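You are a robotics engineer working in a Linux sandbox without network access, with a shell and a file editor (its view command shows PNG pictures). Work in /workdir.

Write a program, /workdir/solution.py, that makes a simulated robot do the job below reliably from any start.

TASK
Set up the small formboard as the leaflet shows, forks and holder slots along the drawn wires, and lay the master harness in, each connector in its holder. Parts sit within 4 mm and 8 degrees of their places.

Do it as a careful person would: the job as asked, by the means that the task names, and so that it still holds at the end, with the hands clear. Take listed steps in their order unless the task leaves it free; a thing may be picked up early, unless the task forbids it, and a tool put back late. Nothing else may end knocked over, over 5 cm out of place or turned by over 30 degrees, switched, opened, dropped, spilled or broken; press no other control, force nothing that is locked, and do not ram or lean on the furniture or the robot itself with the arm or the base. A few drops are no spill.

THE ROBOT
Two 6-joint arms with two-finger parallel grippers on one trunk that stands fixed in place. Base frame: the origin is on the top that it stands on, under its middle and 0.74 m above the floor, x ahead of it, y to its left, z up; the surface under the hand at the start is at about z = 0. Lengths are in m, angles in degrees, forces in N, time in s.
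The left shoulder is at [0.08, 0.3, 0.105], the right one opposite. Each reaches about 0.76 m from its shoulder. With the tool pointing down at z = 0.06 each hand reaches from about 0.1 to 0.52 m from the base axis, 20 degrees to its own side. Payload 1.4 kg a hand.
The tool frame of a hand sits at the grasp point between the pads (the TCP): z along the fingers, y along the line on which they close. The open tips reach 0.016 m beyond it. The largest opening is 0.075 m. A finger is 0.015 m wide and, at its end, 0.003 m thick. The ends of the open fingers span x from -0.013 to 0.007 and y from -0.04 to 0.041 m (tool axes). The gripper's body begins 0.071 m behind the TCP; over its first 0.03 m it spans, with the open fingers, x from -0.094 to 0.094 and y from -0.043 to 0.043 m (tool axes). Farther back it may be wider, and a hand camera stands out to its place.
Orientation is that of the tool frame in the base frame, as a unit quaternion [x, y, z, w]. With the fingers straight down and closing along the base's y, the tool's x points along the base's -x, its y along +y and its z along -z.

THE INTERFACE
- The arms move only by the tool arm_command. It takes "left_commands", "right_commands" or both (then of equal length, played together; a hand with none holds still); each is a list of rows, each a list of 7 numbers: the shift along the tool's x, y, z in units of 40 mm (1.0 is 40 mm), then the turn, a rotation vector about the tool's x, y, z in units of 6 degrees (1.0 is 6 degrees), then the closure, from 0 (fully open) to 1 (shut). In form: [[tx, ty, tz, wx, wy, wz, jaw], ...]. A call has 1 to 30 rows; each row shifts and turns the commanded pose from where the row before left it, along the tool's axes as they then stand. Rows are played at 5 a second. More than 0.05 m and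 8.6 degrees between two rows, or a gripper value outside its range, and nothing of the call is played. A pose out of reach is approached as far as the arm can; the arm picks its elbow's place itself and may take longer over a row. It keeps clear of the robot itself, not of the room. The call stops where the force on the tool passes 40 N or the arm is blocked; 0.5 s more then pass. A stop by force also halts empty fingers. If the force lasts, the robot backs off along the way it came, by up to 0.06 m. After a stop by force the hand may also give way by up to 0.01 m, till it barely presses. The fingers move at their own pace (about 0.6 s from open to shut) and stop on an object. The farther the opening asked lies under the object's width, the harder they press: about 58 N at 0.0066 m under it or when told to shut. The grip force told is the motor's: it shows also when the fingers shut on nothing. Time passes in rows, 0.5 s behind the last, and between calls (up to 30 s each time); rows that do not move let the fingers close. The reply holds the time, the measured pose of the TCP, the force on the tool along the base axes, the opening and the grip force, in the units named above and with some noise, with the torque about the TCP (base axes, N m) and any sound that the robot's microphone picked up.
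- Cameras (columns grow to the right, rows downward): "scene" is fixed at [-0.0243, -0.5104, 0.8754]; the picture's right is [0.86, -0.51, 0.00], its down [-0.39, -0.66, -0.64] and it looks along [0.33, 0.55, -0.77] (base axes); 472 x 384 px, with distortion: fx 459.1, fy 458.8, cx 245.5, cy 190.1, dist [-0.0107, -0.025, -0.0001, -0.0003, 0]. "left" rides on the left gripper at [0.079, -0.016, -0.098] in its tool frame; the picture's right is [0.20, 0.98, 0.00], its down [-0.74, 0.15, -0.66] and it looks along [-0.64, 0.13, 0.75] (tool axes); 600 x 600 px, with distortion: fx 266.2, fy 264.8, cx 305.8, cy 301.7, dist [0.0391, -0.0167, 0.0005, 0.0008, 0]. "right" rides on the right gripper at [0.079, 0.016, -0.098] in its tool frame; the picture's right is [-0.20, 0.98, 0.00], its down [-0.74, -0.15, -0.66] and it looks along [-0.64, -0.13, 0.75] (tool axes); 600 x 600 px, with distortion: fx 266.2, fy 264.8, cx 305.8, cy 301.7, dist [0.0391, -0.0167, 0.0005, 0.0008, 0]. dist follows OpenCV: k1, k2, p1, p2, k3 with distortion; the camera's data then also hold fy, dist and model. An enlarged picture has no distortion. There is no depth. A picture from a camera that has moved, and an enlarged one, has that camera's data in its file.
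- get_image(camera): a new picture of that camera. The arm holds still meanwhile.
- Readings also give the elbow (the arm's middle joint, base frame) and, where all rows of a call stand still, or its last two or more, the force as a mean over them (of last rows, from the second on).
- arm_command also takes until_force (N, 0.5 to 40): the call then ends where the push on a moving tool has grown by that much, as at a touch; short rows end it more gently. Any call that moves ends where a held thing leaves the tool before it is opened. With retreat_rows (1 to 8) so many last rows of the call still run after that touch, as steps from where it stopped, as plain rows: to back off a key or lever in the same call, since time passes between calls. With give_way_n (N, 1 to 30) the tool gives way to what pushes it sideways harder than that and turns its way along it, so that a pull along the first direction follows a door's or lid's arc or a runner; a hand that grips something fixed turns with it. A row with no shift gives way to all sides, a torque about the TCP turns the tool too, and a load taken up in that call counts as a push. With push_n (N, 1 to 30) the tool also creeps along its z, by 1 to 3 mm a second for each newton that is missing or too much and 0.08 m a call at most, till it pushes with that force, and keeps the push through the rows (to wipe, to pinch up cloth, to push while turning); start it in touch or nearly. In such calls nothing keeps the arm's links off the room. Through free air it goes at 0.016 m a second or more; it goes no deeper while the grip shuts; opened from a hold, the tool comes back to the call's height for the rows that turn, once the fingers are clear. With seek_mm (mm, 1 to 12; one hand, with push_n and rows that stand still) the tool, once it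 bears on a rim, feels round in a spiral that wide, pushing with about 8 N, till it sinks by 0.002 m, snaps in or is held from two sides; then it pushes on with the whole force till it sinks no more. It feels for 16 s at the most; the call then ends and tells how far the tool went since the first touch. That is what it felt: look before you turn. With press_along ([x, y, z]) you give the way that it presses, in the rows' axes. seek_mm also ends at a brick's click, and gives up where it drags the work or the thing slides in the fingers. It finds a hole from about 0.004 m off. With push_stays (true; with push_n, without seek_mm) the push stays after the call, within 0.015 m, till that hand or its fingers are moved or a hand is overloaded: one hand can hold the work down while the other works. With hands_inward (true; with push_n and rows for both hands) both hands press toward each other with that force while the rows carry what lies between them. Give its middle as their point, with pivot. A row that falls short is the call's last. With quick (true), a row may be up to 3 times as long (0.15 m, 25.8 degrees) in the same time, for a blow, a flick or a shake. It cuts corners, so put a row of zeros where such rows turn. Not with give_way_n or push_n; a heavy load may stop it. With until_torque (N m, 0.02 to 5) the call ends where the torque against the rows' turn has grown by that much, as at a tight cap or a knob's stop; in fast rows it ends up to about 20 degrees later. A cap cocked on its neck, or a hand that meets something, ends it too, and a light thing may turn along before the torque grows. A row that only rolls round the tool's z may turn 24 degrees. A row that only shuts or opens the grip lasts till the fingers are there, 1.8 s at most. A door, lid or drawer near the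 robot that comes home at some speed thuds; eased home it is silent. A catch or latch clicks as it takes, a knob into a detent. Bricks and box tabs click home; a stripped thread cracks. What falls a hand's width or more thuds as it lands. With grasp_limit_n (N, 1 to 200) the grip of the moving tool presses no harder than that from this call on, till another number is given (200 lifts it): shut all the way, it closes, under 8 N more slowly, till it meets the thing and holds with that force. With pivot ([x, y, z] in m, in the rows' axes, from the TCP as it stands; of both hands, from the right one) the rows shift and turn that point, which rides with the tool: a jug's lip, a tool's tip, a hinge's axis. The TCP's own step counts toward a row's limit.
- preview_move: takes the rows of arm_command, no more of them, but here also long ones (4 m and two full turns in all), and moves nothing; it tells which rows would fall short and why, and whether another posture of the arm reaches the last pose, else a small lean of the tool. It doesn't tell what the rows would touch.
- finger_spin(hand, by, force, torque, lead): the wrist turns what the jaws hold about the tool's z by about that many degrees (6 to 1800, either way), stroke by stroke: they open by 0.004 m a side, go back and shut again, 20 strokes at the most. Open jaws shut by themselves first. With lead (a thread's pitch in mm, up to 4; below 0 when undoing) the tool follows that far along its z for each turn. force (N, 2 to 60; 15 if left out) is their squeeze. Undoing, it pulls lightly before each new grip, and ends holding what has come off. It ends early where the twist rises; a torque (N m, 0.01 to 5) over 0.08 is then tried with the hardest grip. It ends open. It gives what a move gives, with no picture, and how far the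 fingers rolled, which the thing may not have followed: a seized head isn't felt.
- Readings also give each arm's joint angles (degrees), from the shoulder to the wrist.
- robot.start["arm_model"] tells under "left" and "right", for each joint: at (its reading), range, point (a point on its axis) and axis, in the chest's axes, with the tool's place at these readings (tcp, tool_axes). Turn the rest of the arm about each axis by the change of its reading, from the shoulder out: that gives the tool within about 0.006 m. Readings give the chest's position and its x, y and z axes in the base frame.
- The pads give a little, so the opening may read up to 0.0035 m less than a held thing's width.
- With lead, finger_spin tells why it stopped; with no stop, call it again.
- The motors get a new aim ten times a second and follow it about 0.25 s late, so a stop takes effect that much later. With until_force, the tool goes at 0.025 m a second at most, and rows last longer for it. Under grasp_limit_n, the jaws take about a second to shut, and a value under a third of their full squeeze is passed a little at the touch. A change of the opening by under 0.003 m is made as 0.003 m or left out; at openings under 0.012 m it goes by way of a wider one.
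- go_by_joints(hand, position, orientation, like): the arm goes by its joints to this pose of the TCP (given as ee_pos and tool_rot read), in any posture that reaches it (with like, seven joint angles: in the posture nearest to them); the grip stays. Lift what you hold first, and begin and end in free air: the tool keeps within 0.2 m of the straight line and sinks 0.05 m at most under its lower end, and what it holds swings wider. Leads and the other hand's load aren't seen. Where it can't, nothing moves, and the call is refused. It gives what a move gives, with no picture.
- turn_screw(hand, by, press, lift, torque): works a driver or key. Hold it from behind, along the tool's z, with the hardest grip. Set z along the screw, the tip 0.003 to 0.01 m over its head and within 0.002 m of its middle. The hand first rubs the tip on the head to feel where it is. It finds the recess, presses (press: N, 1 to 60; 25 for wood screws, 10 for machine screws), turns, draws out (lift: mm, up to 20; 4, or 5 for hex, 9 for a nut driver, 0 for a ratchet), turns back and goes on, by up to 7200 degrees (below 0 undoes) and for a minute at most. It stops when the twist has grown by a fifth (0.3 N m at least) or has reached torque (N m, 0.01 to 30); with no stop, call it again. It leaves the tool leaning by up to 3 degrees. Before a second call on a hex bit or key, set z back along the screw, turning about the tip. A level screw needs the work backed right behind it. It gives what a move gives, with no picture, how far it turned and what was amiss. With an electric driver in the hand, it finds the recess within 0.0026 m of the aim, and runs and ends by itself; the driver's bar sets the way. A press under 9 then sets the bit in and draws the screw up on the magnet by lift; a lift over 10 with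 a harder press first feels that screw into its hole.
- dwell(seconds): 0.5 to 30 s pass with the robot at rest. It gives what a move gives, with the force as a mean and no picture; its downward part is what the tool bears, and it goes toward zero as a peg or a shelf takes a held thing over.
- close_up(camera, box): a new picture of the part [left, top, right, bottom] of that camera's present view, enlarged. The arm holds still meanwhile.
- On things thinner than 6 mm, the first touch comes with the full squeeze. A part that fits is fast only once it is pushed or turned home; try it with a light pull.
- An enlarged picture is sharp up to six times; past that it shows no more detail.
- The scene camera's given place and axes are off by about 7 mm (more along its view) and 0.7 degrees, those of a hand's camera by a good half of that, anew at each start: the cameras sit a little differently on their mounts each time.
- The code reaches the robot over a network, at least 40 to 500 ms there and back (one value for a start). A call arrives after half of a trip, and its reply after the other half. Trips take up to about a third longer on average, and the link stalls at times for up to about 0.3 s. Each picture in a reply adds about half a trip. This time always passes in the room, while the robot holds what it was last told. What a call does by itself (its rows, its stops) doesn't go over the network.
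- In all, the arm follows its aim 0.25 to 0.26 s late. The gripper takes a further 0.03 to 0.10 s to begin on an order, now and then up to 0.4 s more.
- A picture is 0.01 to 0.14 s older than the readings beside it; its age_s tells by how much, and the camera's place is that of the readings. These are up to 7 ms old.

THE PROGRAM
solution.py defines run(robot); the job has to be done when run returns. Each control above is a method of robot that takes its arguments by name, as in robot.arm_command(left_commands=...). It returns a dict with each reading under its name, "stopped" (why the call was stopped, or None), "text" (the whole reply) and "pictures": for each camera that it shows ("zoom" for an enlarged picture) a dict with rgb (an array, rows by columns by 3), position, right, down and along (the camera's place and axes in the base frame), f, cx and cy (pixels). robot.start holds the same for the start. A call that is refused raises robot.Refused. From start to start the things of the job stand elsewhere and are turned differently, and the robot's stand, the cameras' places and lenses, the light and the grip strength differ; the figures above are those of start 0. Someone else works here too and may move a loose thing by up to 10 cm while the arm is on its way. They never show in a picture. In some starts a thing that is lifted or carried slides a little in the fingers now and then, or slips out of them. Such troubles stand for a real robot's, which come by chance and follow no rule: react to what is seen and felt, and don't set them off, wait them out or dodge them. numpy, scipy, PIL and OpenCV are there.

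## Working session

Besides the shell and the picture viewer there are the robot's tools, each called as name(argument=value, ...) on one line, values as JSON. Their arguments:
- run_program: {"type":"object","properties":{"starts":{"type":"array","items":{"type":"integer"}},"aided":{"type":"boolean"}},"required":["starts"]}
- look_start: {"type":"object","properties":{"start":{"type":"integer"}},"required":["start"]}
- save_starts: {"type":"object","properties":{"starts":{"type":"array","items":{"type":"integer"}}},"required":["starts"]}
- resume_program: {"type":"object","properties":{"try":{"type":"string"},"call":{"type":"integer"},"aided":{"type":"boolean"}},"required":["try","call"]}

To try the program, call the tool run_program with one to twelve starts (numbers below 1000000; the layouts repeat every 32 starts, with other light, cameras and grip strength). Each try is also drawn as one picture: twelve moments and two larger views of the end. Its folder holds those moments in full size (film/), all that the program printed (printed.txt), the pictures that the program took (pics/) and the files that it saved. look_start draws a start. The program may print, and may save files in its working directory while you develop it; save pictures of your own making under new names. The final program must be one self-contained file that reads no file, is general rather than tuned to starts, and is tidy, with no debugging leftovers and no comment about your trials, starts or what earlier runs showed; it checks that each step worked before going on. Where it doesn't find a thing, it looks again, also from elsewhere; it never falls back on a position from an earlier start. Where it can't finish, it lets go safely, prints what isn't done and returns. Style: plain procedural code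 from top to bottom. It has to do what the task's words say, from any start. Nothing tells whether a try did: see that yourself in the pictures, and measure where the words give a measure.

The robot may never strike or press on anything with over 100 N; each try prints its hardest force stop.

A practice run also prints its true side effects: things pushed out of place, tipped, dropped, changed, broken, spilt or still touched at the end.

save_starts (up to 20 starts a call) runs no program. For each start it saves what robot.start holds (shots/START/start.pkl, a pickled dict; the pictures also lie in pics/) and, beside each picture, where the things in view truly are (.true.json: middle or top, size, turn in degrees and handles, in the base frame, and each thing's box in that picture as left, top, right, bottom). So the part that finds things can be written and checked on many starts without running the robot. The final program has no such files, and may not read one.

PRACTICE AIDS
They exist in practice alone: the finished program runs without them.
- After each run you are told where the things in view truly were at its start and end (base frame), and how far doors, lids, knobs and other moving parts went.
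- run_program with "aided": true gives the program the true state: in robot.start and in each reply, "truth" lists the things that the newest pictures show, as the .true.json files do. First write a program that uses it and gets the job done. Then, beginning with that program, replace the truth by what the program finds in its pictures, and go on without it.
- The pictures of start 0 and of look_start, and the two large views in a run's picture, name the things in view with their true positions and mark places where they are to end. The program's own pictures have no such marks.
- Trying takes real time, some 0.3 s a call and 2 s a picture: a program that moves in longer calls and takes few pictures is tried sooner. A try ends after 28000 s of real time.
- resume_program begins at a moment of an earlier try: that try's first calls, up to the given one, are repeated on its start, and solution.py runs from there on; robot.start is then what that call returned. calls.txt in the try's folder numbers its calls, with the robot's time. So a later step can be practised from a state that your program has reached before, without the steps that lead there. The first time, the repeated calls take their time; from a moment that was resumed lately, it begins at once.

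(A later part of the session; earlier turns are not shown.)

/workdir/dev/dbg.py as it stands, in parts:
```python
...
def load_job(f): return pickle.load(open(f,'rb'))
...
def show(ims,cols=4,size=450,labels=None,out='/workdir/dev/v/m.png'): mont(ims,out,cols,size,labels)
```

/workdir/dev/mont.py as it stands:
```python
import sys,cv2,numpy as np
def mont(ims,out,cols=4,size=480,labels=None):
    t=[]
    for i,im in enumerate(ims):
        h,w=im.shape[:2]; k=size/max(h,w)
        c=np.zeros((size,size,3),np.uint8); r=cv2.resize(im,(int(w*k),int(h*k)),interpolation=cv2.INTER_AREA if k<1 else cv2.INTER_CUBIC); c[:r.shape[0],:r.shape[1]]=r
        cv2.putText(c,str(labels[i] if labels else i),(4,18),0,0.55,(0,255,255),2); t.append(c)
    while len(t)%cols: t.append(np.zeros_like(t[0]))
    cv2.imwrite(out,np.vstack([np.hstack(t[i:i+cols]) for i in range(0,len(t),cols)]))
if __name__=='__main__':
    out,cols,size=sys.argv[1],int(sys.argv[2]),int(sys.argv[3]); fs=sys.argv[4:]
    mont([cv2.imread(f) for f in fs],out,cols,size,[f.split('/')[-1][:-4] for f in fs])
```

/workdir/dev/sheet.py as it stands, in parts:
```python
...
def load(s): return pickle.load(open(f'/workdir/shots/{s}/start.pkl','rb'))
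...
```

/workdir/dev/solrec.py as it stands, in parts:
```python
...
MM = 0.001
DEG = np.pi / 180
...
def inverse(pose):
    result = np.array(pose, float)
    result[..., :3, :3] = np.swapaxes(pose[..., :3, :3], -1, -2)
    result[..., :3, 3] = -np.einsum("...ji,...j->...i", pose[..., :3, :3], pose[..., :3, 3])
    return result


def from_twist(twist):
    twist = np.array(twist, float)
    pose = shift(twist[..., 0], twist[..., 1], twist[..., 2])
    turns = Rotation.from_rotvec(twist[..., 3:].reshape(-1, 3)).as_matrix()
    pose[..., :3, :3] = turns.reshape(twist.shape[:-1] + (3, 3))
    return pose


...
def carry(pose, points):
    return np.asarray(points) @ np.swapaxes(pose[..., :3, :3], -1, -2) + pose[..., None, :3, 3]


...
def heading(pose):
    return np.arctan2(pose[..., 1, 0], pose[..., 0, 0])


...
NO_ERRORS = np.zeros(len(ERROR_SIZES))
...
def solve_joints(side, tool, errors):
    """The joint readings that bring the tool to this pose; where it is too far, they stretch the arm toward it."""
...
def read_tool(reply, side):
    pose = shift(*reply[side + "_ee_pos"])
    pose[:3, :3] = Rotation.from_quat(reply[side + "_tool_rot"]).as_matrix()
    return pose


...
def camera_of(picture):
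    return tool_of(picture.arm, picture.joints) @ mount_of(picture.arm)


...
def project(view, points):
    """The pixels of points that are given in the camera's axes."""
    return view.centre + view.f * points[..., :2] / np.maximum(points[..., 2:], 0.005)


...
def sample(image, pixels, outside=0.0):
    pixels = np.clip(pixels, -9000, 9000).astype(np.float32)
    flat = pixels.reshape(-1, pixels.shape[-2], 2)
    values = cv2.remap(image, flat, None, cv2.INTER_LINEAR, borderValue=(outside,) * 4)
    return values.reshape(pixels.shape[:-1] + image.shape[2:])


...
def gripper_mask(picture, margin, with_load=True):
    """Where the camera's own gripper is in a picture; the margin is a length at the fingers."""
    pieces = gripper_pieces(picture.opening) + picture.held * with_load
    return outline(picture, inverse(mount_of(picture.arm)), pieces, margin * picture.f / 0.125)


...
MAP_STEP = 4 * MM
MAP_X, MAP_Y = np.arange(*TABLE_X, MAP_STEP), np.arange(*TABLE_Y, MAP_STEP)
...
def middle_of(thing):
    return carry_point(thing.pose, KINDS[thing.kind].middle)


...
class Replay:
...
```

```bash
cd /workdir/runs/017_start25; sed -n 3,16p log.txt | cut -c1-260; grep -n "stop\|Stop" log.txt | cut -c1-260| head; grep -n -i "stopped\|force" calls.txt | head -20; echo; cd ../017_start29; sed -n 112,182p log.txt | cut -c1-230
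```

```text
[273 707s] SEARCH ['white'] None
[360 932s] fork [ 0.123 -0.195  0.014] t0 l w14 tool 60>60 -> board [30  0] 0 c2.6
[362 954s]     fit 0.68 | 0.68 198 562 [0.4, 1.6, -0.9, -0.7, -0.4, -0.1]
[362 954s]   gap 0.0055 6.2
[368 962s]     fit 0.70 | 0.7 182 474 [-0.1, -0.8, 0.2, 0.6, 0.2, 0.4]
[368 962s]   above 260 0.7 0.9
[372 968s]   down off [-0.   0.6 -1.5] ang 0.3 F [1.0, -2.3, -0.7] w 0.025 
[373 970s]   shut off [-0.2  0.8 -1.8] ang 0.3 F [-0.8, -1.1, -0.1] w 0.0131 
[375 973s]   lifted off [ 0.9 -0.9  0.9] ang 0.1 F [0.3, -0.7, -1.2] w 0.0131 
[376 973s]     fit 0.61 0.27 0.18 0.59 0.61 0.32 | 0.61 149 295 [0.0, 0.5, 3.0, 1.3, -0.3, -0.0]
[376 973s]     in hand: across 2.7 along -0.5 slid
[376 973s]   fork [ 0.123 -0.196  0.013] t1 l w14 tool 58>59 -> board [30  0] 0 c0.0
[377 977s]   LOST fork [0.298 0.118 0.105]
[379 980s] SEARCH ['fork', 'white'] [0.29855921 0.11843286 0.12490037]

[301 764s] fork [ 0.372 -0.246  0.012] t90 r w14 tool 40>-50 -> block [-112   58] 90 c7.6
[303 774s]     fit 0.78 | 0.78 147 288 [-0.6, 0.8, -0.6, 0.1, 0.2, -0.1]
[303 774s]   gap 0.0055 2.0
[308 782s]     fit 0.67 | 0.67 48 16 [1.0, 0.3, 0.1, -0.0, -0.1, 0.2]
[308 782s]   above 72 0.67 1.0
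[310 786s]   down off [-0.3  0.  -0.2] ang 0.2 F [-1.6, 0.1, 0.3] w 0.0247 
[311 788s]   shut off [-0.6 -0.3 -0.6] ang 0.3 F [-1.4, 0.4, 1.0] w 0.0133 
[313 792s]   lifted off [0.1 0.4 0.9] ang 0.4 F [1.4, -0.9, -0.8] w 0.0133 
[314 792s]     fit 0.71 0.36 0.29 0.71 0.71 0.40 | 0.71 141 131 [0.7, 1.0, 1.1, 0.3, -0.0, 0.0]
[314 792s]     in hand: across 1.5 along -0.3 
[314 792s]   fork [ 0.371 -0.246  0.012] t90 r w14 tool 40>-50 -> block [-112   58] 90 c3.1
[318 806s]     plate 0.97 513 [-0.5, -0.4, -0.6, 0.1, 0.0, -0.1]
[319 806s]     fit 0.77 0.34 0.25 0.77 0.77 0.77 | 0.77 153 153 [0.2, -0.0, 0.2, -0.2, -0.0, 0.0]
[319 806s]     in hand: across 0.2 along -0.2 
[322 813s]   entry off [-0.  0.  0.] ang 0.1 F [-0.8, 0.0, -1.1] w 0.0133 
[323 815s]   lowered off [ 0.6 -1.5 11.6] ang 0.5 F [-1.0, 0.5, -0.9] w 0.0133 ["stopped in row 9 (right hand): the force on the tool changed by as much as was asked; the commanded pose now lies on the row's line, as far along as 
[324 817s]   pressed [0. 0. 0.] {} off [ 0.7 -1.1 10.4] ang 1.8 F [-13.9, -0.3, 9.8] w 0.0133 
[325 820s]   pressed [-2.  -0.1  0. ] {} off [-0.2 -0.9  9.8] ang 2.2 F [-9.3, -1.1, 7.4] w 0.0133 
[326 822s]   pressed [-2.  -0.3  0. ] {} off [-2.  -0.6  7.9] ang 2.3 F [-9.3, -0.3, 8.9] w 0.0133 
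[327 824s]   pressed [0. 0. 0.] {'seek_mm': 3.0} off [-4.4  0.1 -1.2] ang 5.0 F [-0.3, -0.1, 1.0] w 0.0133 ['the right tool went since the first touch: [-0.0017, 0.0, -0.0096]', 'stopped in row 6 (right hand): it sank and bears ag
[328 826s]   eased off [0. 0. 0.] ang 0.0 F [-0.2, 0.7, 2.2] w 0.0133 
[329 827s]   opened 0.008 off [-0.2  0.1 -0. ] ang 0.1 F [0.4, 0.1, -0.1] w 0.0304 
[332 832s]     plate 0.97 632 [-0.1, 0.6, -0.5, 0.1, 0.1, 0.2]
[333 832s]     fit 0.79 0.78 0.56 0.55 0.49 0.37 | 0.79 218 323 [0.1, 0.0, -0.1, -0.0, 0.1, 0.5]
[333 832s]     seated within 0.2
[333 832s] fork [ 0.235 -0.075  0.021] t0 l w23 tool 10>10 -> board [-70  38] -90 c0.4
[337 849s]     fit 0.77 | 0.77 246 383 [0.1, 0.5, -0.3, 0.1, 0.1, 0.6]
[337 849s]   gap 0.008 11.7
[341 856s]     fit 0.80 | 0.8 245 396 [-0.6, 0.1, -0.2, 0.0, -0.2, -0.0]
[341 856s]   above 305 0.8 0.6
[342 859s]   down off [-0.6  0.  -0. ] ang 0.3 F [0.7, -2.4, 0.8] w 0.0391 
[343 860s]   shut off [ 0.  -0.7  1.3] ang 0.4 F [-1.0, 1.3, -0.5] w 0.022 
[345 864s]   lifted off [-0.7 -0.2  0.6] ang 0.5 F [0.1, 0.2, -0.8] w 0.022 
[346 864s]     fit 0.72 0.72 0.46 0.72 0.72 0.72 | 0.72 242 236 [-0.9, -0.2, -1.3, 0.0, -0.3, -0.0]
[346 864s]     in hand: across 0.8 along 1.1 
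[346 864s]   fork [ 0.234 -0.075  0.021] t0 l w23 tool 10>10 -> board [-70  38] -90 c0.0
[349 873s]     plate 0.95 439 [-1.0, -0.4, -0.1, -0.0, 0.0, 0.1]
[350 873s]     fit 0.62 0.62 0.25 0.62 0.37 0.62 | 0.62 208 206 [-0.4, -0.1, -0.5, 0.0, 0.1, -0.0]
[350 873s]     in hand: across 0.0 along 0.6 
[353 879s]   entry off [0.1 0.4 0.2] ang 0.2 F [-0.3, 0.0, 0.2] w 0.022 
[354 883s]   lowered off [-0.4 -0.5 -0.3] ang 0.2 F [-0.7, 0.1, 2.5] w 0.022 
[355 885s]   pressed [0. 0. 0.] {} off [-0.6 -0.5 -0.7] ang 0.2 F [2.0, -0.8, 9.3] w 0.022 
[356 886s]   eased off [0.1 0.  0.4] ang 0.0 F [-1.9, 0.1, 1.1] w 0.022 
[357 888s]   opened 0.008 off [ 0.3  0.1 -0.1] ang 0.0 F [-2.7, 0.1, -0.4] w 0.0391 
[360 892s]     plate 0.95 623 [-0.8, 0.5, 0.2, 0.0, 0.1, -0.1]
[361 892s]     fit 0.71 0.70 0.39 0.34 0.32 0.31 | 0.71 229 150 [0.1, -0.1, -0.2, 0.0, 0.0, -0.0]
[361 892s]     seated within 0.2
[361 892s] fork [ 0.175 -0.162  0.012] t90 r w14 tool 40>-50 -> block [-112    0] 90 c6.5
[364 904s]     fit 0.86 | 0.86 230 487 [0.9, -0.1, -0.7, -0.1, -0.1, 0.0]
[364 904s]   gap 0.008 7.2
[367 910s]     fit 0.85 | 0.85 231 380 [-0.1, -0.1, -0.2, 0.1, -0.1, -0.0]
[367 910s]   above 271 0.85 0.2
[369 914s]   down off [-0.1 -0.5 -0.4] ang 0.1 F [-0.2, -1.3, 0.4] w 0.0296 
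[370 916s]   shut off [-0.8  0.1 -0.1] ang 0.1 F [1.3, -0.7, 0.4] w 0.0129 
[372 920s]   lifted off [ 0.3 -0.  -0.7] ang 0.2 F [1.1, -0.9, -0.6] w 0.0129 
[373 920s]     fit 0.74 0.34 0.29 0.74 0.74 0.74 | 0.74 150 157 [-0.4, 0.3, -0.1, 0.2, -0.1, -0.1]
[373 920s]     in hand: across 1.2 along -0.3 
[373 920s]   fork [ 0.176 -0.163  0.012] t90 r w14 tool 40>-50 -> block [-112    0] 90 c3.1
[377 939s]     plate 0.98 571 [-0.7, -0.7, -0.4, 0.0, 0.1, -0.0]
[378 939s]     fit 0.80 0.53 0.25 0.80 0.80 0.80 | 0.8 161 198 [-0.1, 0.0, 0.0, -0.0, 0.1, -0.1]
[378 939s]     in hand: across 0.1 along -0.0 
[380 944s]   entry off [0.2 0.  0.4] ang 0.5 F [-2.3, 0.3, -0.3] w 0.0129 
[381 946s]   lowered off [ 0.4 -1.6 11.4] ang 0.4 F [-1.1, 0.0, -0.5] w 0.0129 ["stopped in row 9 (right hand): the force on the tool changed by as much as was asked; the commanded pose now lies on the row's line, as far along as 
[382 949s]   pressed [0. 0. 0.] {} off [ 0.9 -1.3 11. ] ang 1.6 F [-12.4, -1.7, 10.7] w 0.0129 
[383 951s]   pressed [-2.  -0.4  0. ] {} off [-0.  -0.9 10.4] ang 2.5 F [-11.7, -0.5, 10.1] w 0.0129 
[384 953s]   pressed [-2.  -0.1  0. ] {} off [-1.2 -0.7  8.4] ang 2.4 F [-9.9, -0.4, 7.2] w 0.0129 
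[385 956s]   pressed [0. 0. 0.] {'seek_mm': 3.0} off [-4.4  0.2 -1.7] ang 6.6 F [-1.6, 0.3, 4.4] w 0.0129 ['the right tool went since the first touch: [-0.0031, 0.0011, -0.0102]', 'stopped in row 6 (right hand): the force on the t
[386 958s]   eased off [ 0.2 -0.   0. ] ang 0.3 F [-2.2, 0.6, -0.2] w 0.0129 
[387 959s]   opened 0.008 off [ 0.4 -0.2 -0.3] ang 0.3 F [0.3, -1.3, 0.6] w 0.03 
[390 964s]     plate 0.98 597 [-0.9, 1.2, -0.5, 0.0, 0.3, 0.2]
[391 964s]     fit 0.80 0.80 0.61 0.58 0.38 0.36 | 0.8 221 344 [0.2, 0.0, -0.1, -0.1, 0.1, 0.9]
```

```bash
cd /workdir/dev; cat > stops.py <<'E'
import sys
exec(open('/workdir/dev/dbg.py').read())
for run in sys.argv[1:]:
    R=Replay(run)
    for n,(name,k,r) in enumerate(R.log,1):
        if isinstance(r,str): print(os.path.basename(run),n,'REFUSED',r[:200]); continue
        if r.get('stopped') and 'as was asked' not in r['stopped']:
            side='left' if 'left_commands' in k else 'right'
            print(os.path.basename(run),n,side,len(k[side+'_commands']),{a:b for a,b in k.items() if 'commands' not in a and a!='press_along'},r[side+'_ee_pos'],r['stopped'][:170])
E
python3 stops.py /workdir/runs/01[67]_*
```

```text
016_start10 282 right 6 {'push_n': 9.0, 'seek_mm': 3.0} [0.3245, -0.0211, 0.0583] stopped in row 6 (right hand): it sank and bears again, or is held from two sides; the commanded pose is now the measured one
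016_start22 219 left 6 {} [0.1669, -0.0209, 0.12] stopped in row 6 (left hand): the held thing left the tool; the commanded pose is now the measured one
017_start17 340 right 18 {} [0.6341, -0.1001, 0.0813] stopped in row 18 (right hand): the arm was blocked; the commanded pose is now the measured one
017_start17 360 right 9 {} [0.6394, -0.1056, 0.0805] stopped in row 9 (right hand): the arm was blocked; the commanded pose is now the measured one
017_start17 392 right 16 {} [0.5938, -0.0826, 0.1407] stopped in row 16 (right hand): the arm was blocked; the commanded pose is now the measured one
017_start17 400 right 16 {} [0.6734, -0.1079, 0.1058] stopped in row 16 (right hand): the arm was blocked; the commanded pose is now the measured one
017_start17 407 right 21 {} [0.6418, -0.099, 0.0898] stopped in row 21 (right hand): the arm was blocked; the commanded pose is now the measured one
017_start17 410 right 12 {} [0.6652, -0.0992, 0.1333] stopped in row 12 (right hand): the arm was blocked (hand on something outside); the commanded pose is now the measured one
017_start17 582 right 17 {} [0.6367, -0.1077, 0.0816] stopped in row 17 (right hand): the arm was blocked; the commanded pose is now the measured one
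017_start17 604 right 10 {} [0.6383, -0.1055, 0.0809] stopped in row 10 (right hand): the arm was blocked; the commanded pose is now the measured one
017_start17 607 right 12 {} [0.6753, -0.1263, 0.1053] stopped in row 12 (right hand): the arm was blocked; the commanded pose is now the measured one
017_start17 707 right 13 {} [0.6357, -0.1004, 0.079] stopped in row 13 (right hand): the arm was blocked; the commanded pose is now the measured one
017_start17 716 right 6 {} [0.6381, -0.1068, 0.0854] stopped in row 6 (right hand): the arm was blocked; the commanded pose is now the measured one
017_start17 739 right 12 {} [0.6375, -0.1013, 0.0824] stopped in row 12 (right hand): the arm was blocked; the commanded pose is now the measured one
017_start17 761 right 27 {} [0.6406, -0.0995, 0.082] stopped in row 27 (right hand): the arm was blocked; the commanded pose is now the measured one
017_start17 782 right 18 {} [0.6347, -0.1008, 0.074] stopped in row 18 (right hand): the arm was blocked; the commanded pose is now the measured one
017_start17 785 right 13 {} [0.6178, -0.0494, 0.1249] stopped in row 13 (right hand): the arm was blocked; the commanded pose is now the measured one
017_start17 828 right 17 {} [0.6386, -0.1003, 0.0802] stopped in row 17 (right hand): the arm was blocked; the commanded pose is now the measured one
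017_start17 852 right 20 {} [0.6441, -0.103, 0.096] stopped in row 20 (right hand): the arm was blocked; the commanded pose is now the measured one
017_start17 855 right 18 {} [0.5321, -0.0894, 0.1326] stopped in row 17 (right hand): the force on the tool passed its limit at 40 N (the readings are from after the stop); the commanded pose is now the measured one
017_start17 876 right 20 {} [0.64, -0.1055, 0.0871] stopped in row 20 (right hand): the arm was blocked; the commanded pose is now the measured one
017_start17 957 right 9 {} [0.6371, -0.1088, 0.0764] stopped in row 9 (right hand): the arm was blocked; the commanded pose is now the measured one
017_start17 1055 right 13 {} [0.6362, -0.1088, 0.0772] stopped in row 13 (right hand): the arm was blocked; the commanded pose is now the measured one
017_start17 1093 right 9 {} [0.637, -0.1051, 0.08] stopped in row 9 (right hand): the arm was blocked; the commanded pose is now the measured one
017_start17 1096 right 8 {} [0.6302, -0.0798, 0.156] stopped in row 8 (right hand): the arm was blocked; the commanded pose is now the measured one
017_start17 1159 right 24 {} [0.6459, -0.0967, 0.0877] stopped in row 24 (right hand): the arm was blocked; the commanded pose is now the measured one
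017_start17 1182 right 14 {} [0.6418, -0.0983, 0.079] stopped in row 14 (right hand): the arm was blocked; the commanded pose is now the measured one
017_start25 351 right 25 {} [0.601, -0.4385, 0.1166] stopped in row 11 (right hand): the force on the tool passed its limit at 46 N (the readings are from after the stop); the commanded pose is now the measured one
017_start25 377 left 18 {} [0.3025, 0.111, 0.146] stopped in row 14 (left hand): the held thing left the tool; the commanded pose is now the measured one
017_start29 327 right 6 {'push_n': 9.0, 'seek_mm': 3.0} [0.2241, -0.0718, 0.0512] stopped in row 6 (right hand): it sank and bears again, or is held from two sides; the commanded pose is now the measured one
017_start29 385 right 6 {'push_n': 9.0, 'seek_mm': 3.0} [0.2181, -0.13, 0.0532] stopped in row 6 (right hand): the force on the tool passed its limit at 43 N (the readings are from after the stop); the commanded pose is now the measured one
017_start7 312 left 30 {} [0.242, 0.206, 0.1249] stopped in row 30 (left hand): the held thing left the tool; the commanded pose is now the measured one
```

```bash
cd /workdir/dev; cat > e12.py <<'E'
import sys
exec(open('/workdir/dev/dbg.py').read())
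R=Replay('/workdir/runs/017_start25')
for n in range(347,356):
    name,k,r=R.log[n-1]
    if name!='arm_command': print(n,name); continue
    print(n,r['t'],r['right_ee_pos'],r['right_joint angles'],r['right_force'],r['stopped'] and r['text'][-700:])
prev=[x for x in R.log[:350] if x[0]=='arm_command'][-1][2]
T=read_tool(prev,'right')
for row in R.log[350][1]['right_commands']:
    T=T@from_twist(np.r_[np.array(row[:3])*0.04,np.array(row[3:6])*6*DEG]); print(T[:3,3].round(3),(solve_joints('right',T,NO_ERRORS)/DEG).round())
E
python3 e12.py; python3 kview.py 2>&1 | head -3; ls /workdir/runs/017_start25/film
```

```text
347 891.7 [0.6118, -0.4517, 0.1214] [-21.9, 36.5, 0.0, 69.4, 38.2, 82.4, 94.4] [-10.1, 3.2, 5.5] None
348 close_up
349 894.0 [0.6372, -0.4293, 0.1319] [-11.6, 45.5, 0.0, 47.6, 55.4, 108.2, 100.6] [-3.6, 0.4, -0.2] None
350 close_up
351 901.3 [0.601, -0.4385, 0.1166] [-13.6, 45.7, 0.0, 46.5, 57.8, 105.1, 58.8] [-5.5, 1.1, -1.8] _elbow: [-0.0619, 0.255, 0.3221]
right_ee_pos: [0.601, -0.4385, 0.1166]
right_tool_rot: [0.593, 0.753, -0.019, 0.285]
right_force: [-5.5, 1.1, -1.8]
right_moment: [0.0, 0.05, -0.05]
right_width: 0.072
right_finger_force: 0.0
right_joint angles: [-13.6, 45.7, 0.0, 46.5, 57.8, 105.1, 58.8]
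right_elbow: [0.263, -0.3489, 0.2891]
right joints allow a turn about the tool's z of: [60.0, -50.0]
chest position: [0.0001, -0.0001, 0.105]
chest axes: [[1.0, 0.0002, 0.0], [-0.0002, 1.0, 0.0], [0.0, 0.0, 1.0]]
stops so far: 1, the hardest at 46 N
stopped in row 11 (right hand): the force on the tool passed its limit at 46 N (the readings are from after the stop); the commanded pose is now the measured one
352 906.4 [0.6413, -0.3992, 0.1787] [-19.1, 49.3, 0.0, 36.2, 54.3, 42.6, -60.6] [-3.0, 1.7, -1.5] None
353 close_up
354 916.3 [0.2026, -0.353, 0.2006] [-20.5, -36.5, 0.0, 112.3, 78.1, 89.7, -0.9] [0.5, -0.3, 0.2] None
355 919.4 [0.2026, -0.353, 0.2005] [-20.5, -36.5, 0.0, 112.3, 78.1, 89.7, -0.9] [0.1, -0.8, 0.5] None
[ 0.638 -0.426  0.131] [-12.  46.  47.  55.  17.  97.]
[ 0.64  -0.421  0.13 ] [-12.  46.  47.  54.  15.  91.]
[ 0.641 -0.416  0.129] [-12.  46.  47.  52.  14.  84.]
[ 0.642 -0.412  0.128] [-12.  46.  47.  51.  12.  77.]
[ 0.643 -0.408  0.127] [-12.  46.  47.  50.  10.  71.]
[ 0.644 -0.405  0.127] [-12.  46.  47.  49.   8.  64.]
[ 0.645 -0.402  0.127] [-12.  46.  47.  47.   6.  58.]
[ 0.647 -0.4    0.126] [-12.  46.  47.  46.   4.  51.]
[ 0.648 -0.398  0.126] [-12.  47.  48.  45.   2.  45.]
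[ 0.649 -0.397  0.127] [-12.  47.  48.  44.   1.  39.]
[ 0.651 -0.397  0.127] [-12.  47.  48.  42.  -1.  32.]
[ 0.653 -0.397  0.128] [-12.  47.  48.  41.  -3.  26.]
[ 0.656 -0.397  0.128] [-12.  47.  48.  40.  -5.  20.]
[ 0.659 -0.397  0.129] [-12.  47.  48.  39.  -7.  13.]
[ 0.662 -0.398  0.131] [-12.  47.  48.  38.  -8.   7.]
[ 0.666 -0.398  0.133] [-12.  47.  48.  36. -10.   1.]
[ 0.67  -0.399  0.135] [-12.  48.  48.  35. -12.  -5.]
[ 0.674 -0.4    0.137] [-12.  48.  48.  34. -14. -11.]
[ 0.679 -0.401  0.14 ] [-12.  48.  48.  33. -15. -18.]
[ 0.683 -0.401  0.143] [-12.  48.  48.  32. -17. -24.]
[ 0.689 -0.402  0.147] [-12.  48.  48.  31. -19. -30.]
[ 0.694 -0.402  0.151] [-12.  48.  48.  29. -21. -36.]
[ 0.697 -0.402  0.153] [-12.  48.  48.  29. -21. -39.]
[ 0.697 -0.402  0.153] [-12.  48.  48.  29. -21. -39.]
[ 0.697 -0.402  0.153] [-12.  48.  48.  29. -21. -39.]
Traceback (most recent call last):
  File "/workdir/dev/kview.py", line 20, in <module>
    show(ims,3,500,labels)
00_0s.png
01_88s.png
02_166s.png
03_365s.png
04_727s.png
05_1010s.png
06_1397s.png
07_1725s.png
08_2355s.png
09_3225s.png
10_3578s.png
11_4113s.png
```

```bash
cd /workdir/dev; cat > e13.py <<'E'
exec(open('/workdir/dev/dbg.py').read())
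run='/workdir/runs/017_start25'; job=load_job(run+'/job.pkl')
ims=[cv2.imread(run+'/pics/000_scene.png'),cv2.imread(run+'/pics/000_right.png')]
P=np.array([(x,y,z) for x,y in [(0.68,-0.4)] for z in np.arange(0,0.3,0.02)]+[(0.745,y,0) for y in np.arange(-0.7,0,0.02)]+[(0.70,y,0) for y in np.arange(-0.7,0,0.02)])
for pic in job.pictures:
    if pic.arm.side!='right': continue
    L=carry(inverse(camera_of(pic)),P); px=project(pic,L)
    if L[0,2]>0.05 and (0<px[0]).all() and (px[0]<pic.rgb.shape[0]).all():
        im=pic.rgb[...,::-1].copy()
        for p,l in zip(px,L):
            if l[2]>0.03: cv2.circle(im,(int(p[0]),int(p[1])),2,(0,0,255),-1)
        ims.append(im)
show(ims[:6],3,480)
E
python3 e13.py
```

```text
(no output)
```

View /workdir/dev/v/m.png

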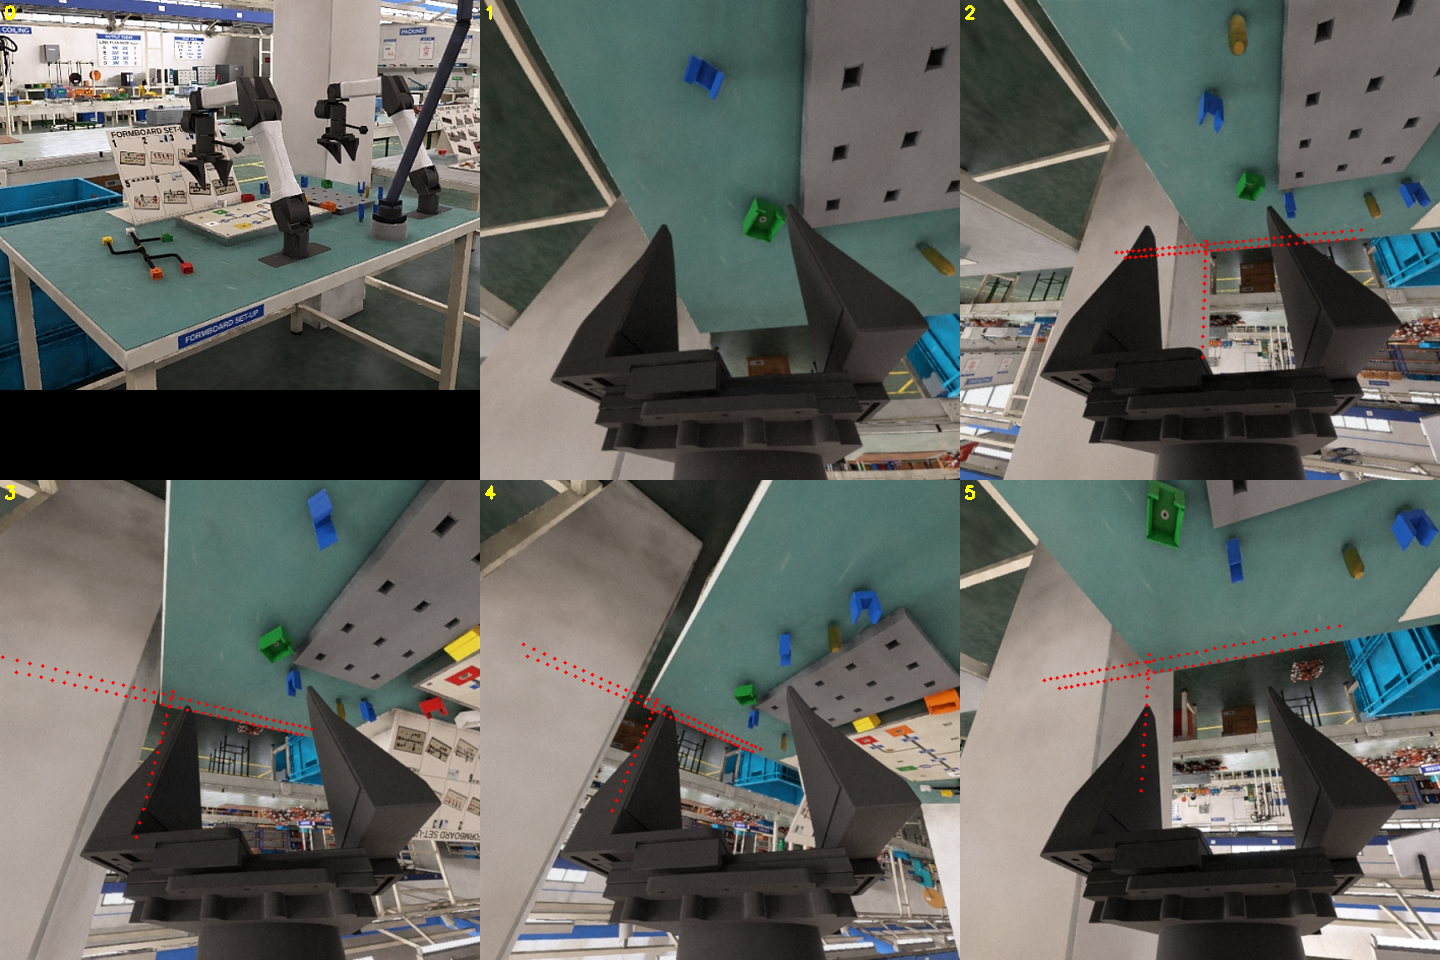

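```bash
cd /workdir/dev; cat > e14.py <<'E'
exec(open('/workdir/dev/dbg.py').read())
seen={}
for run in sorted(glob.glob('/workdir/runs/01[0-7]_*')):
    try: job=load_job(run+'/job.pkl')
    except Exception: continue
    if getattr(job,'table',None) is None: continue
    seen[int(run.split('start')[1])%32]=run
tiles=[];labels=[]
for l,run in sorted(seen.items()):
    job=load_job(run+'/job.pkl'); t=job.table>0
    i,j=np.nonzero(t); P=np.array([middle_of(x) for x in job.things if x.kind!='harness'])
    row=lambda x:MAP_Y[np.flatnonzero(t[int((x-MAP_X[0])/MAP_STEP)])[[0,-1]]].round(2) if t[int((x-MAP_X[0])/MAP_STEP)].any() else None
    print(l,'x',MAP_X[[i.min(),i.max()]].round(2),'y@.25',row(0.25),'y@.55',row(0.55),'parts x<',P[:,0].max().round(2),'y',P[:,1].min().round(2),P[:,1].max().round(2),'board',job.board[:2,3].round(2),round(heading(job.board)/DEG))
    tiles.append(cv2.imread(run+'/pics/000_scene.png')); labels.append(str(l))
show(tiles,6,260,labels)
pickle.dump(seen,open('layout_runs.pkl','wb'))
E
python3 e14.py
```

```text
0 x [-0.04  0.7 ] y@.25 [-0.43  0.82] y@.55 [-0.42  0.82] parts x< 0.58 y -0.29 0.13 board [0.34 0.2 ] -90
1 x [-0.04  0.7 ] y@.25 [-0.42  0.82] y@.55 [-0.42  0.82] parts x< 0.54 y -0.33 0.2 board [0.32 0.2 ] -90
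2 x [-0.04  0.7 ] y@.25 [-0.42  0.82] y@.55 [-0.42  0.82] parts x< 0.64 y -0.28 0.07 board [0.34 0.2 ] -90
3 x [-0.04  0.7 ] y@.25 [-0.42  0.82] y@.55 [-0.42  0.82] parts x< 0.61 y -0.28 0.15 board [0.32 0.2 ] -89
4 x [-0.04  0.7 ] y@.25 [-0.42  0.82] y@.55 [-0.42  0.82] parts x< 0.53 y -0.33 0.27 board [0.33 0.2 ] -90
5 x [-0.04  0.7 ] y@.25 [-0.42  0.82] y@.55 [-0.42  0.82] parts x< 0.6 y -0.27 0.21 board [0.33 0.2 ] -90
6 x [-0.04  0.7 ] y@.25 [-0.43  0.82] y@.55 [-0.43  0.82] parts x< 0.58 y -0.31 0.2 board [0.33 0.2 ] -90
7 x [-0.04  0.7 ] y@.25 [-0.48  0.78] y@.55 [-0.48  0.78] parts x< 0.65 y -0.33 0.0 board [0.33 0.15] -91
8 x [-0.04  0.7 ] y@.25 [-0.42  0.82] y@.55 [-0.42  0.82] parts x< 0.61 y -0.33 0.15 board [0.33 0.2 ] -90
9 x [-0.04  0.7 ] y@.25 [-0.42  0.82] y@.55 [-0.42  0.82] parts x< 0.6 y -0.32 0.2 board [0.33 0.2 ] -89
10 x [-0.04  0.7 ] y@.25 [-0.56  0.63] y@.55 [-0.56  0.62] parts x< 0.63 y -0.5 -0.04 board [ 0.33 -0.  ] -91
11 x [-0.04  0.7 ] y@.25 [-0.42  0.82] y@.55 [-0.42  0.82] parts x< 0.53 y -0.28 0.19 board [0.32 0.2 ] -89
12 x [-0.04  0.7 ] y@.25 [-0.42  0.82] y@.55 [-0.42  0.82] parts x< 0.65 y -0.32 0.06 board [0.34 0.2 ] -90
13 x [-0.04  0.7 ] y@.25 [-0.43  0.82] y@.55 [-0.43  0.82] parts x< 0.59 y -0.33 0.14 board [0.34 0.2 ] -90
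14 x [-0.04  0.7 ] y@.25 [-0.53  0.72] y@.55 [-0.53  0.72] parts x< 0.57 y -0.41 0.06 board [0.33 0.1 ] -90
15 x [-0.04  0.7 ] y@.25 [-0.42  0.82] y@.55 [-0.42  0.82] parts x< 0.56 y -0.34 0.17 board [0.33 0.2 ] -90
16 x [-0.04  0.7 ] y@.25 [-0.47  0.78] y@.55 [-0.48  0.78] parts x< 0.64 y -0.32 0.14 board [0.32 0.15] -91
17 x [-0.04  0.7 ] y@.25 [-0.42  0.82] y@.55 [-0.42  0.82] parts x< 0.67 y -0.32 0.17 board [0.34 0.21] -89
18 x [-0.04  0.7 ] y@.25 [-0.56  0.68] y@.55 [-0.56  0.69] parts x< 0.63 y -0.43 0.0 board [0.33 0.06] -89
19 x [-0.04  0.7 ] y@.25 [-0.42  0.82] y@.55 [-0.42  0.82] parts x< 0.59 y -0.33 0.13 board [0.33 0.2 ] -90
20 x [-0.04  0.7 ] y@.25 [-0.42  0.82] y@.55 [-0.42  0.82] parts x< 0.53 y -0.33 0.12 board [0.32 0.2 ] -90
21 x [-0.04  0.7 ] y@.25 [-0.43  0.82] y@.55 [-0.43  0.82] parts x< 0.62 y -0.29 0.13 board [0.33 0.19] -91
22 x [-0.04  0.7 ] y@.25 [-0.52  0.73] y@.55 [-0.52  0.72] parts x< 0.62 y -0.42 -0.01 board [0.33 0.1 ] -90
23 x [-0.04  0.7 ] y@.25 [-0.42  0.82] y@.55 [-0.42  0.82] parts x< 0.49 y -0.33 0.18 board [0.28 0.2 ] -89
24 x [-0.04  0.7 ] y@.25 [-0.42  0.82] y@.55 [-0.42  0.82] parts x< 0.56 y -0.29 0.19 board [0.32 0.2 ] -90
25 x [-0.04  0.7 ] y@.25 [-0.42  0.82] y@.55 [-0.42  0.82] parts x< 0.55 y -0.3 0.1 board [0.32 0.2 ] -90
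26 x [-0.04  0.7 ] y@.25 [-0.48  0.78] y@.55 [-0.48  0.78] parts x< 0.55 y -0.35 0.06 board [0.33 0.15] -90
27 x [-0.04  0.7 ] y@.25 [-0.42  0.82] y@.55 [-0.42  0.82] parts x< 0.58 y -0.28 0.14 board [0.33 0.2 ] -90
28 x [-0.04  0.7 ] y@.25 [-0.42  0.82] y@.55 [-0.42  0.82] parts x< 0.65 y -0.32 0.22 board [0.33 0.2 ] -89
29 x [-0.04  0.7 ] y@.25 [-0.42  0.82] y@.55 [-0.42  0.82] parts x< 0.61 y -0.32 0.18 board [0.33 0.2 ] -90
```

View /workdir/dev/v/m.png

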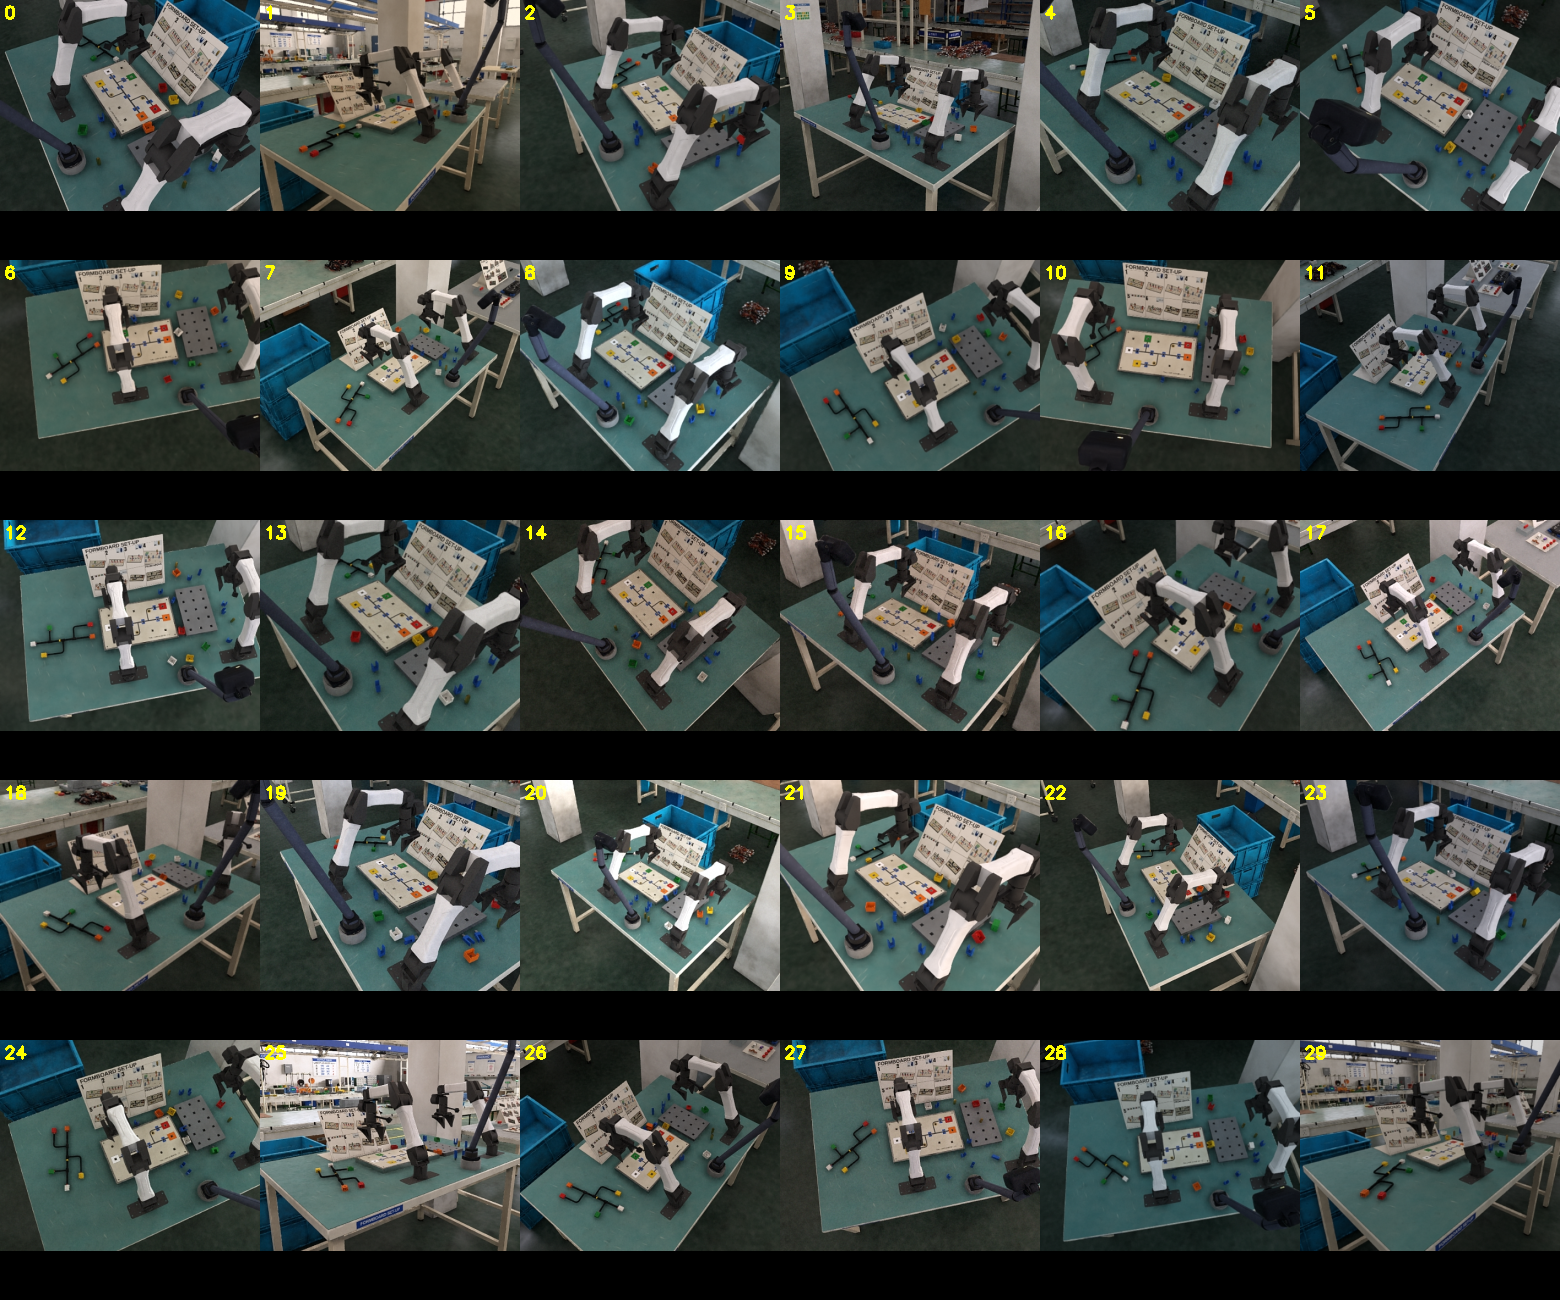

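```bash
cd /workdir/dev; cat > e15.py <<'E'
exec(open('/workdir/dev/dbg.py').read())
seen=pickle.load(open('layout_runs.pkl','rb'))
# floor map (z=-0.74) from the right camera's wide pictures, and a horizontal slice at z=0.1
def floor(job,z,pics):
    xs,ys=np.arange(0.0,1.4,0.004),np.arange(-1.3,-0.2,0.004)
    P=np.dstack(np.broadcast_arrays(xs[:,None],ys,z)); out=[]
    for pic in pics:
        L=carry(inverse(camera_of(pic)),P); px=project(pic,L); im=sample(pic.rgb.astype(np.float32),px); im[L[...,2]<0.02]=0
        im[sample(gripper_mask(pic,3*MM).astype(np.float32),px)>0]=0
        out.append(im)
    return xs,ys,out
ims=[];labels=[]
for l in (25,0,10,17):
    job=load_job(seen[l]+'/job.pkl'); pics=[p for p in job.pictures if p.arm.side=='right']
    xs,ys,out=floor(job,-0.74,pics)
    def score(p,im):
        eye=camera_of(p)[:3,3]; return (im.sum(2)>0).mean()*(eye[1]<job.board[1,3]-0.6)+0.1*(im.sum(2)>0).mean()
    for i in sorted(range(len(pics)),key=lambda i:-score(pics[i],out[i]))[:2]:
        im=cv2.resize(out[i][::-1,::-1,::-1].astype(np.uint8).copy(),None,fx=2,fy=2)
        for x in np.arange(0,1.4,0.1): r=int((xs[-1]-x)/0.002); cv2.line(im,(0,r),(999,r),(0,255,255),1); cv2.putText(im,f'{x:.1f}',(2,r-2),0,0.5,(0,255,255),1)
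        for y in np.arange(-1.3,-0.2,0.1): c=int((ys[-1]-y)/0.002); cv2.line(im,(c,0),(c,999),(0,255,255),1); cv2.putText(im,f'{y:.1f}',(c+2,690),0,0.45,(0,255,255),1)
        ims.append(im); labels.append(f'{l} eye {camera_of(pics[i])[:2,3].round(2)}')
show(ims,4,460,labels)
E
python3 e15.py
```

```text
(no output)
```

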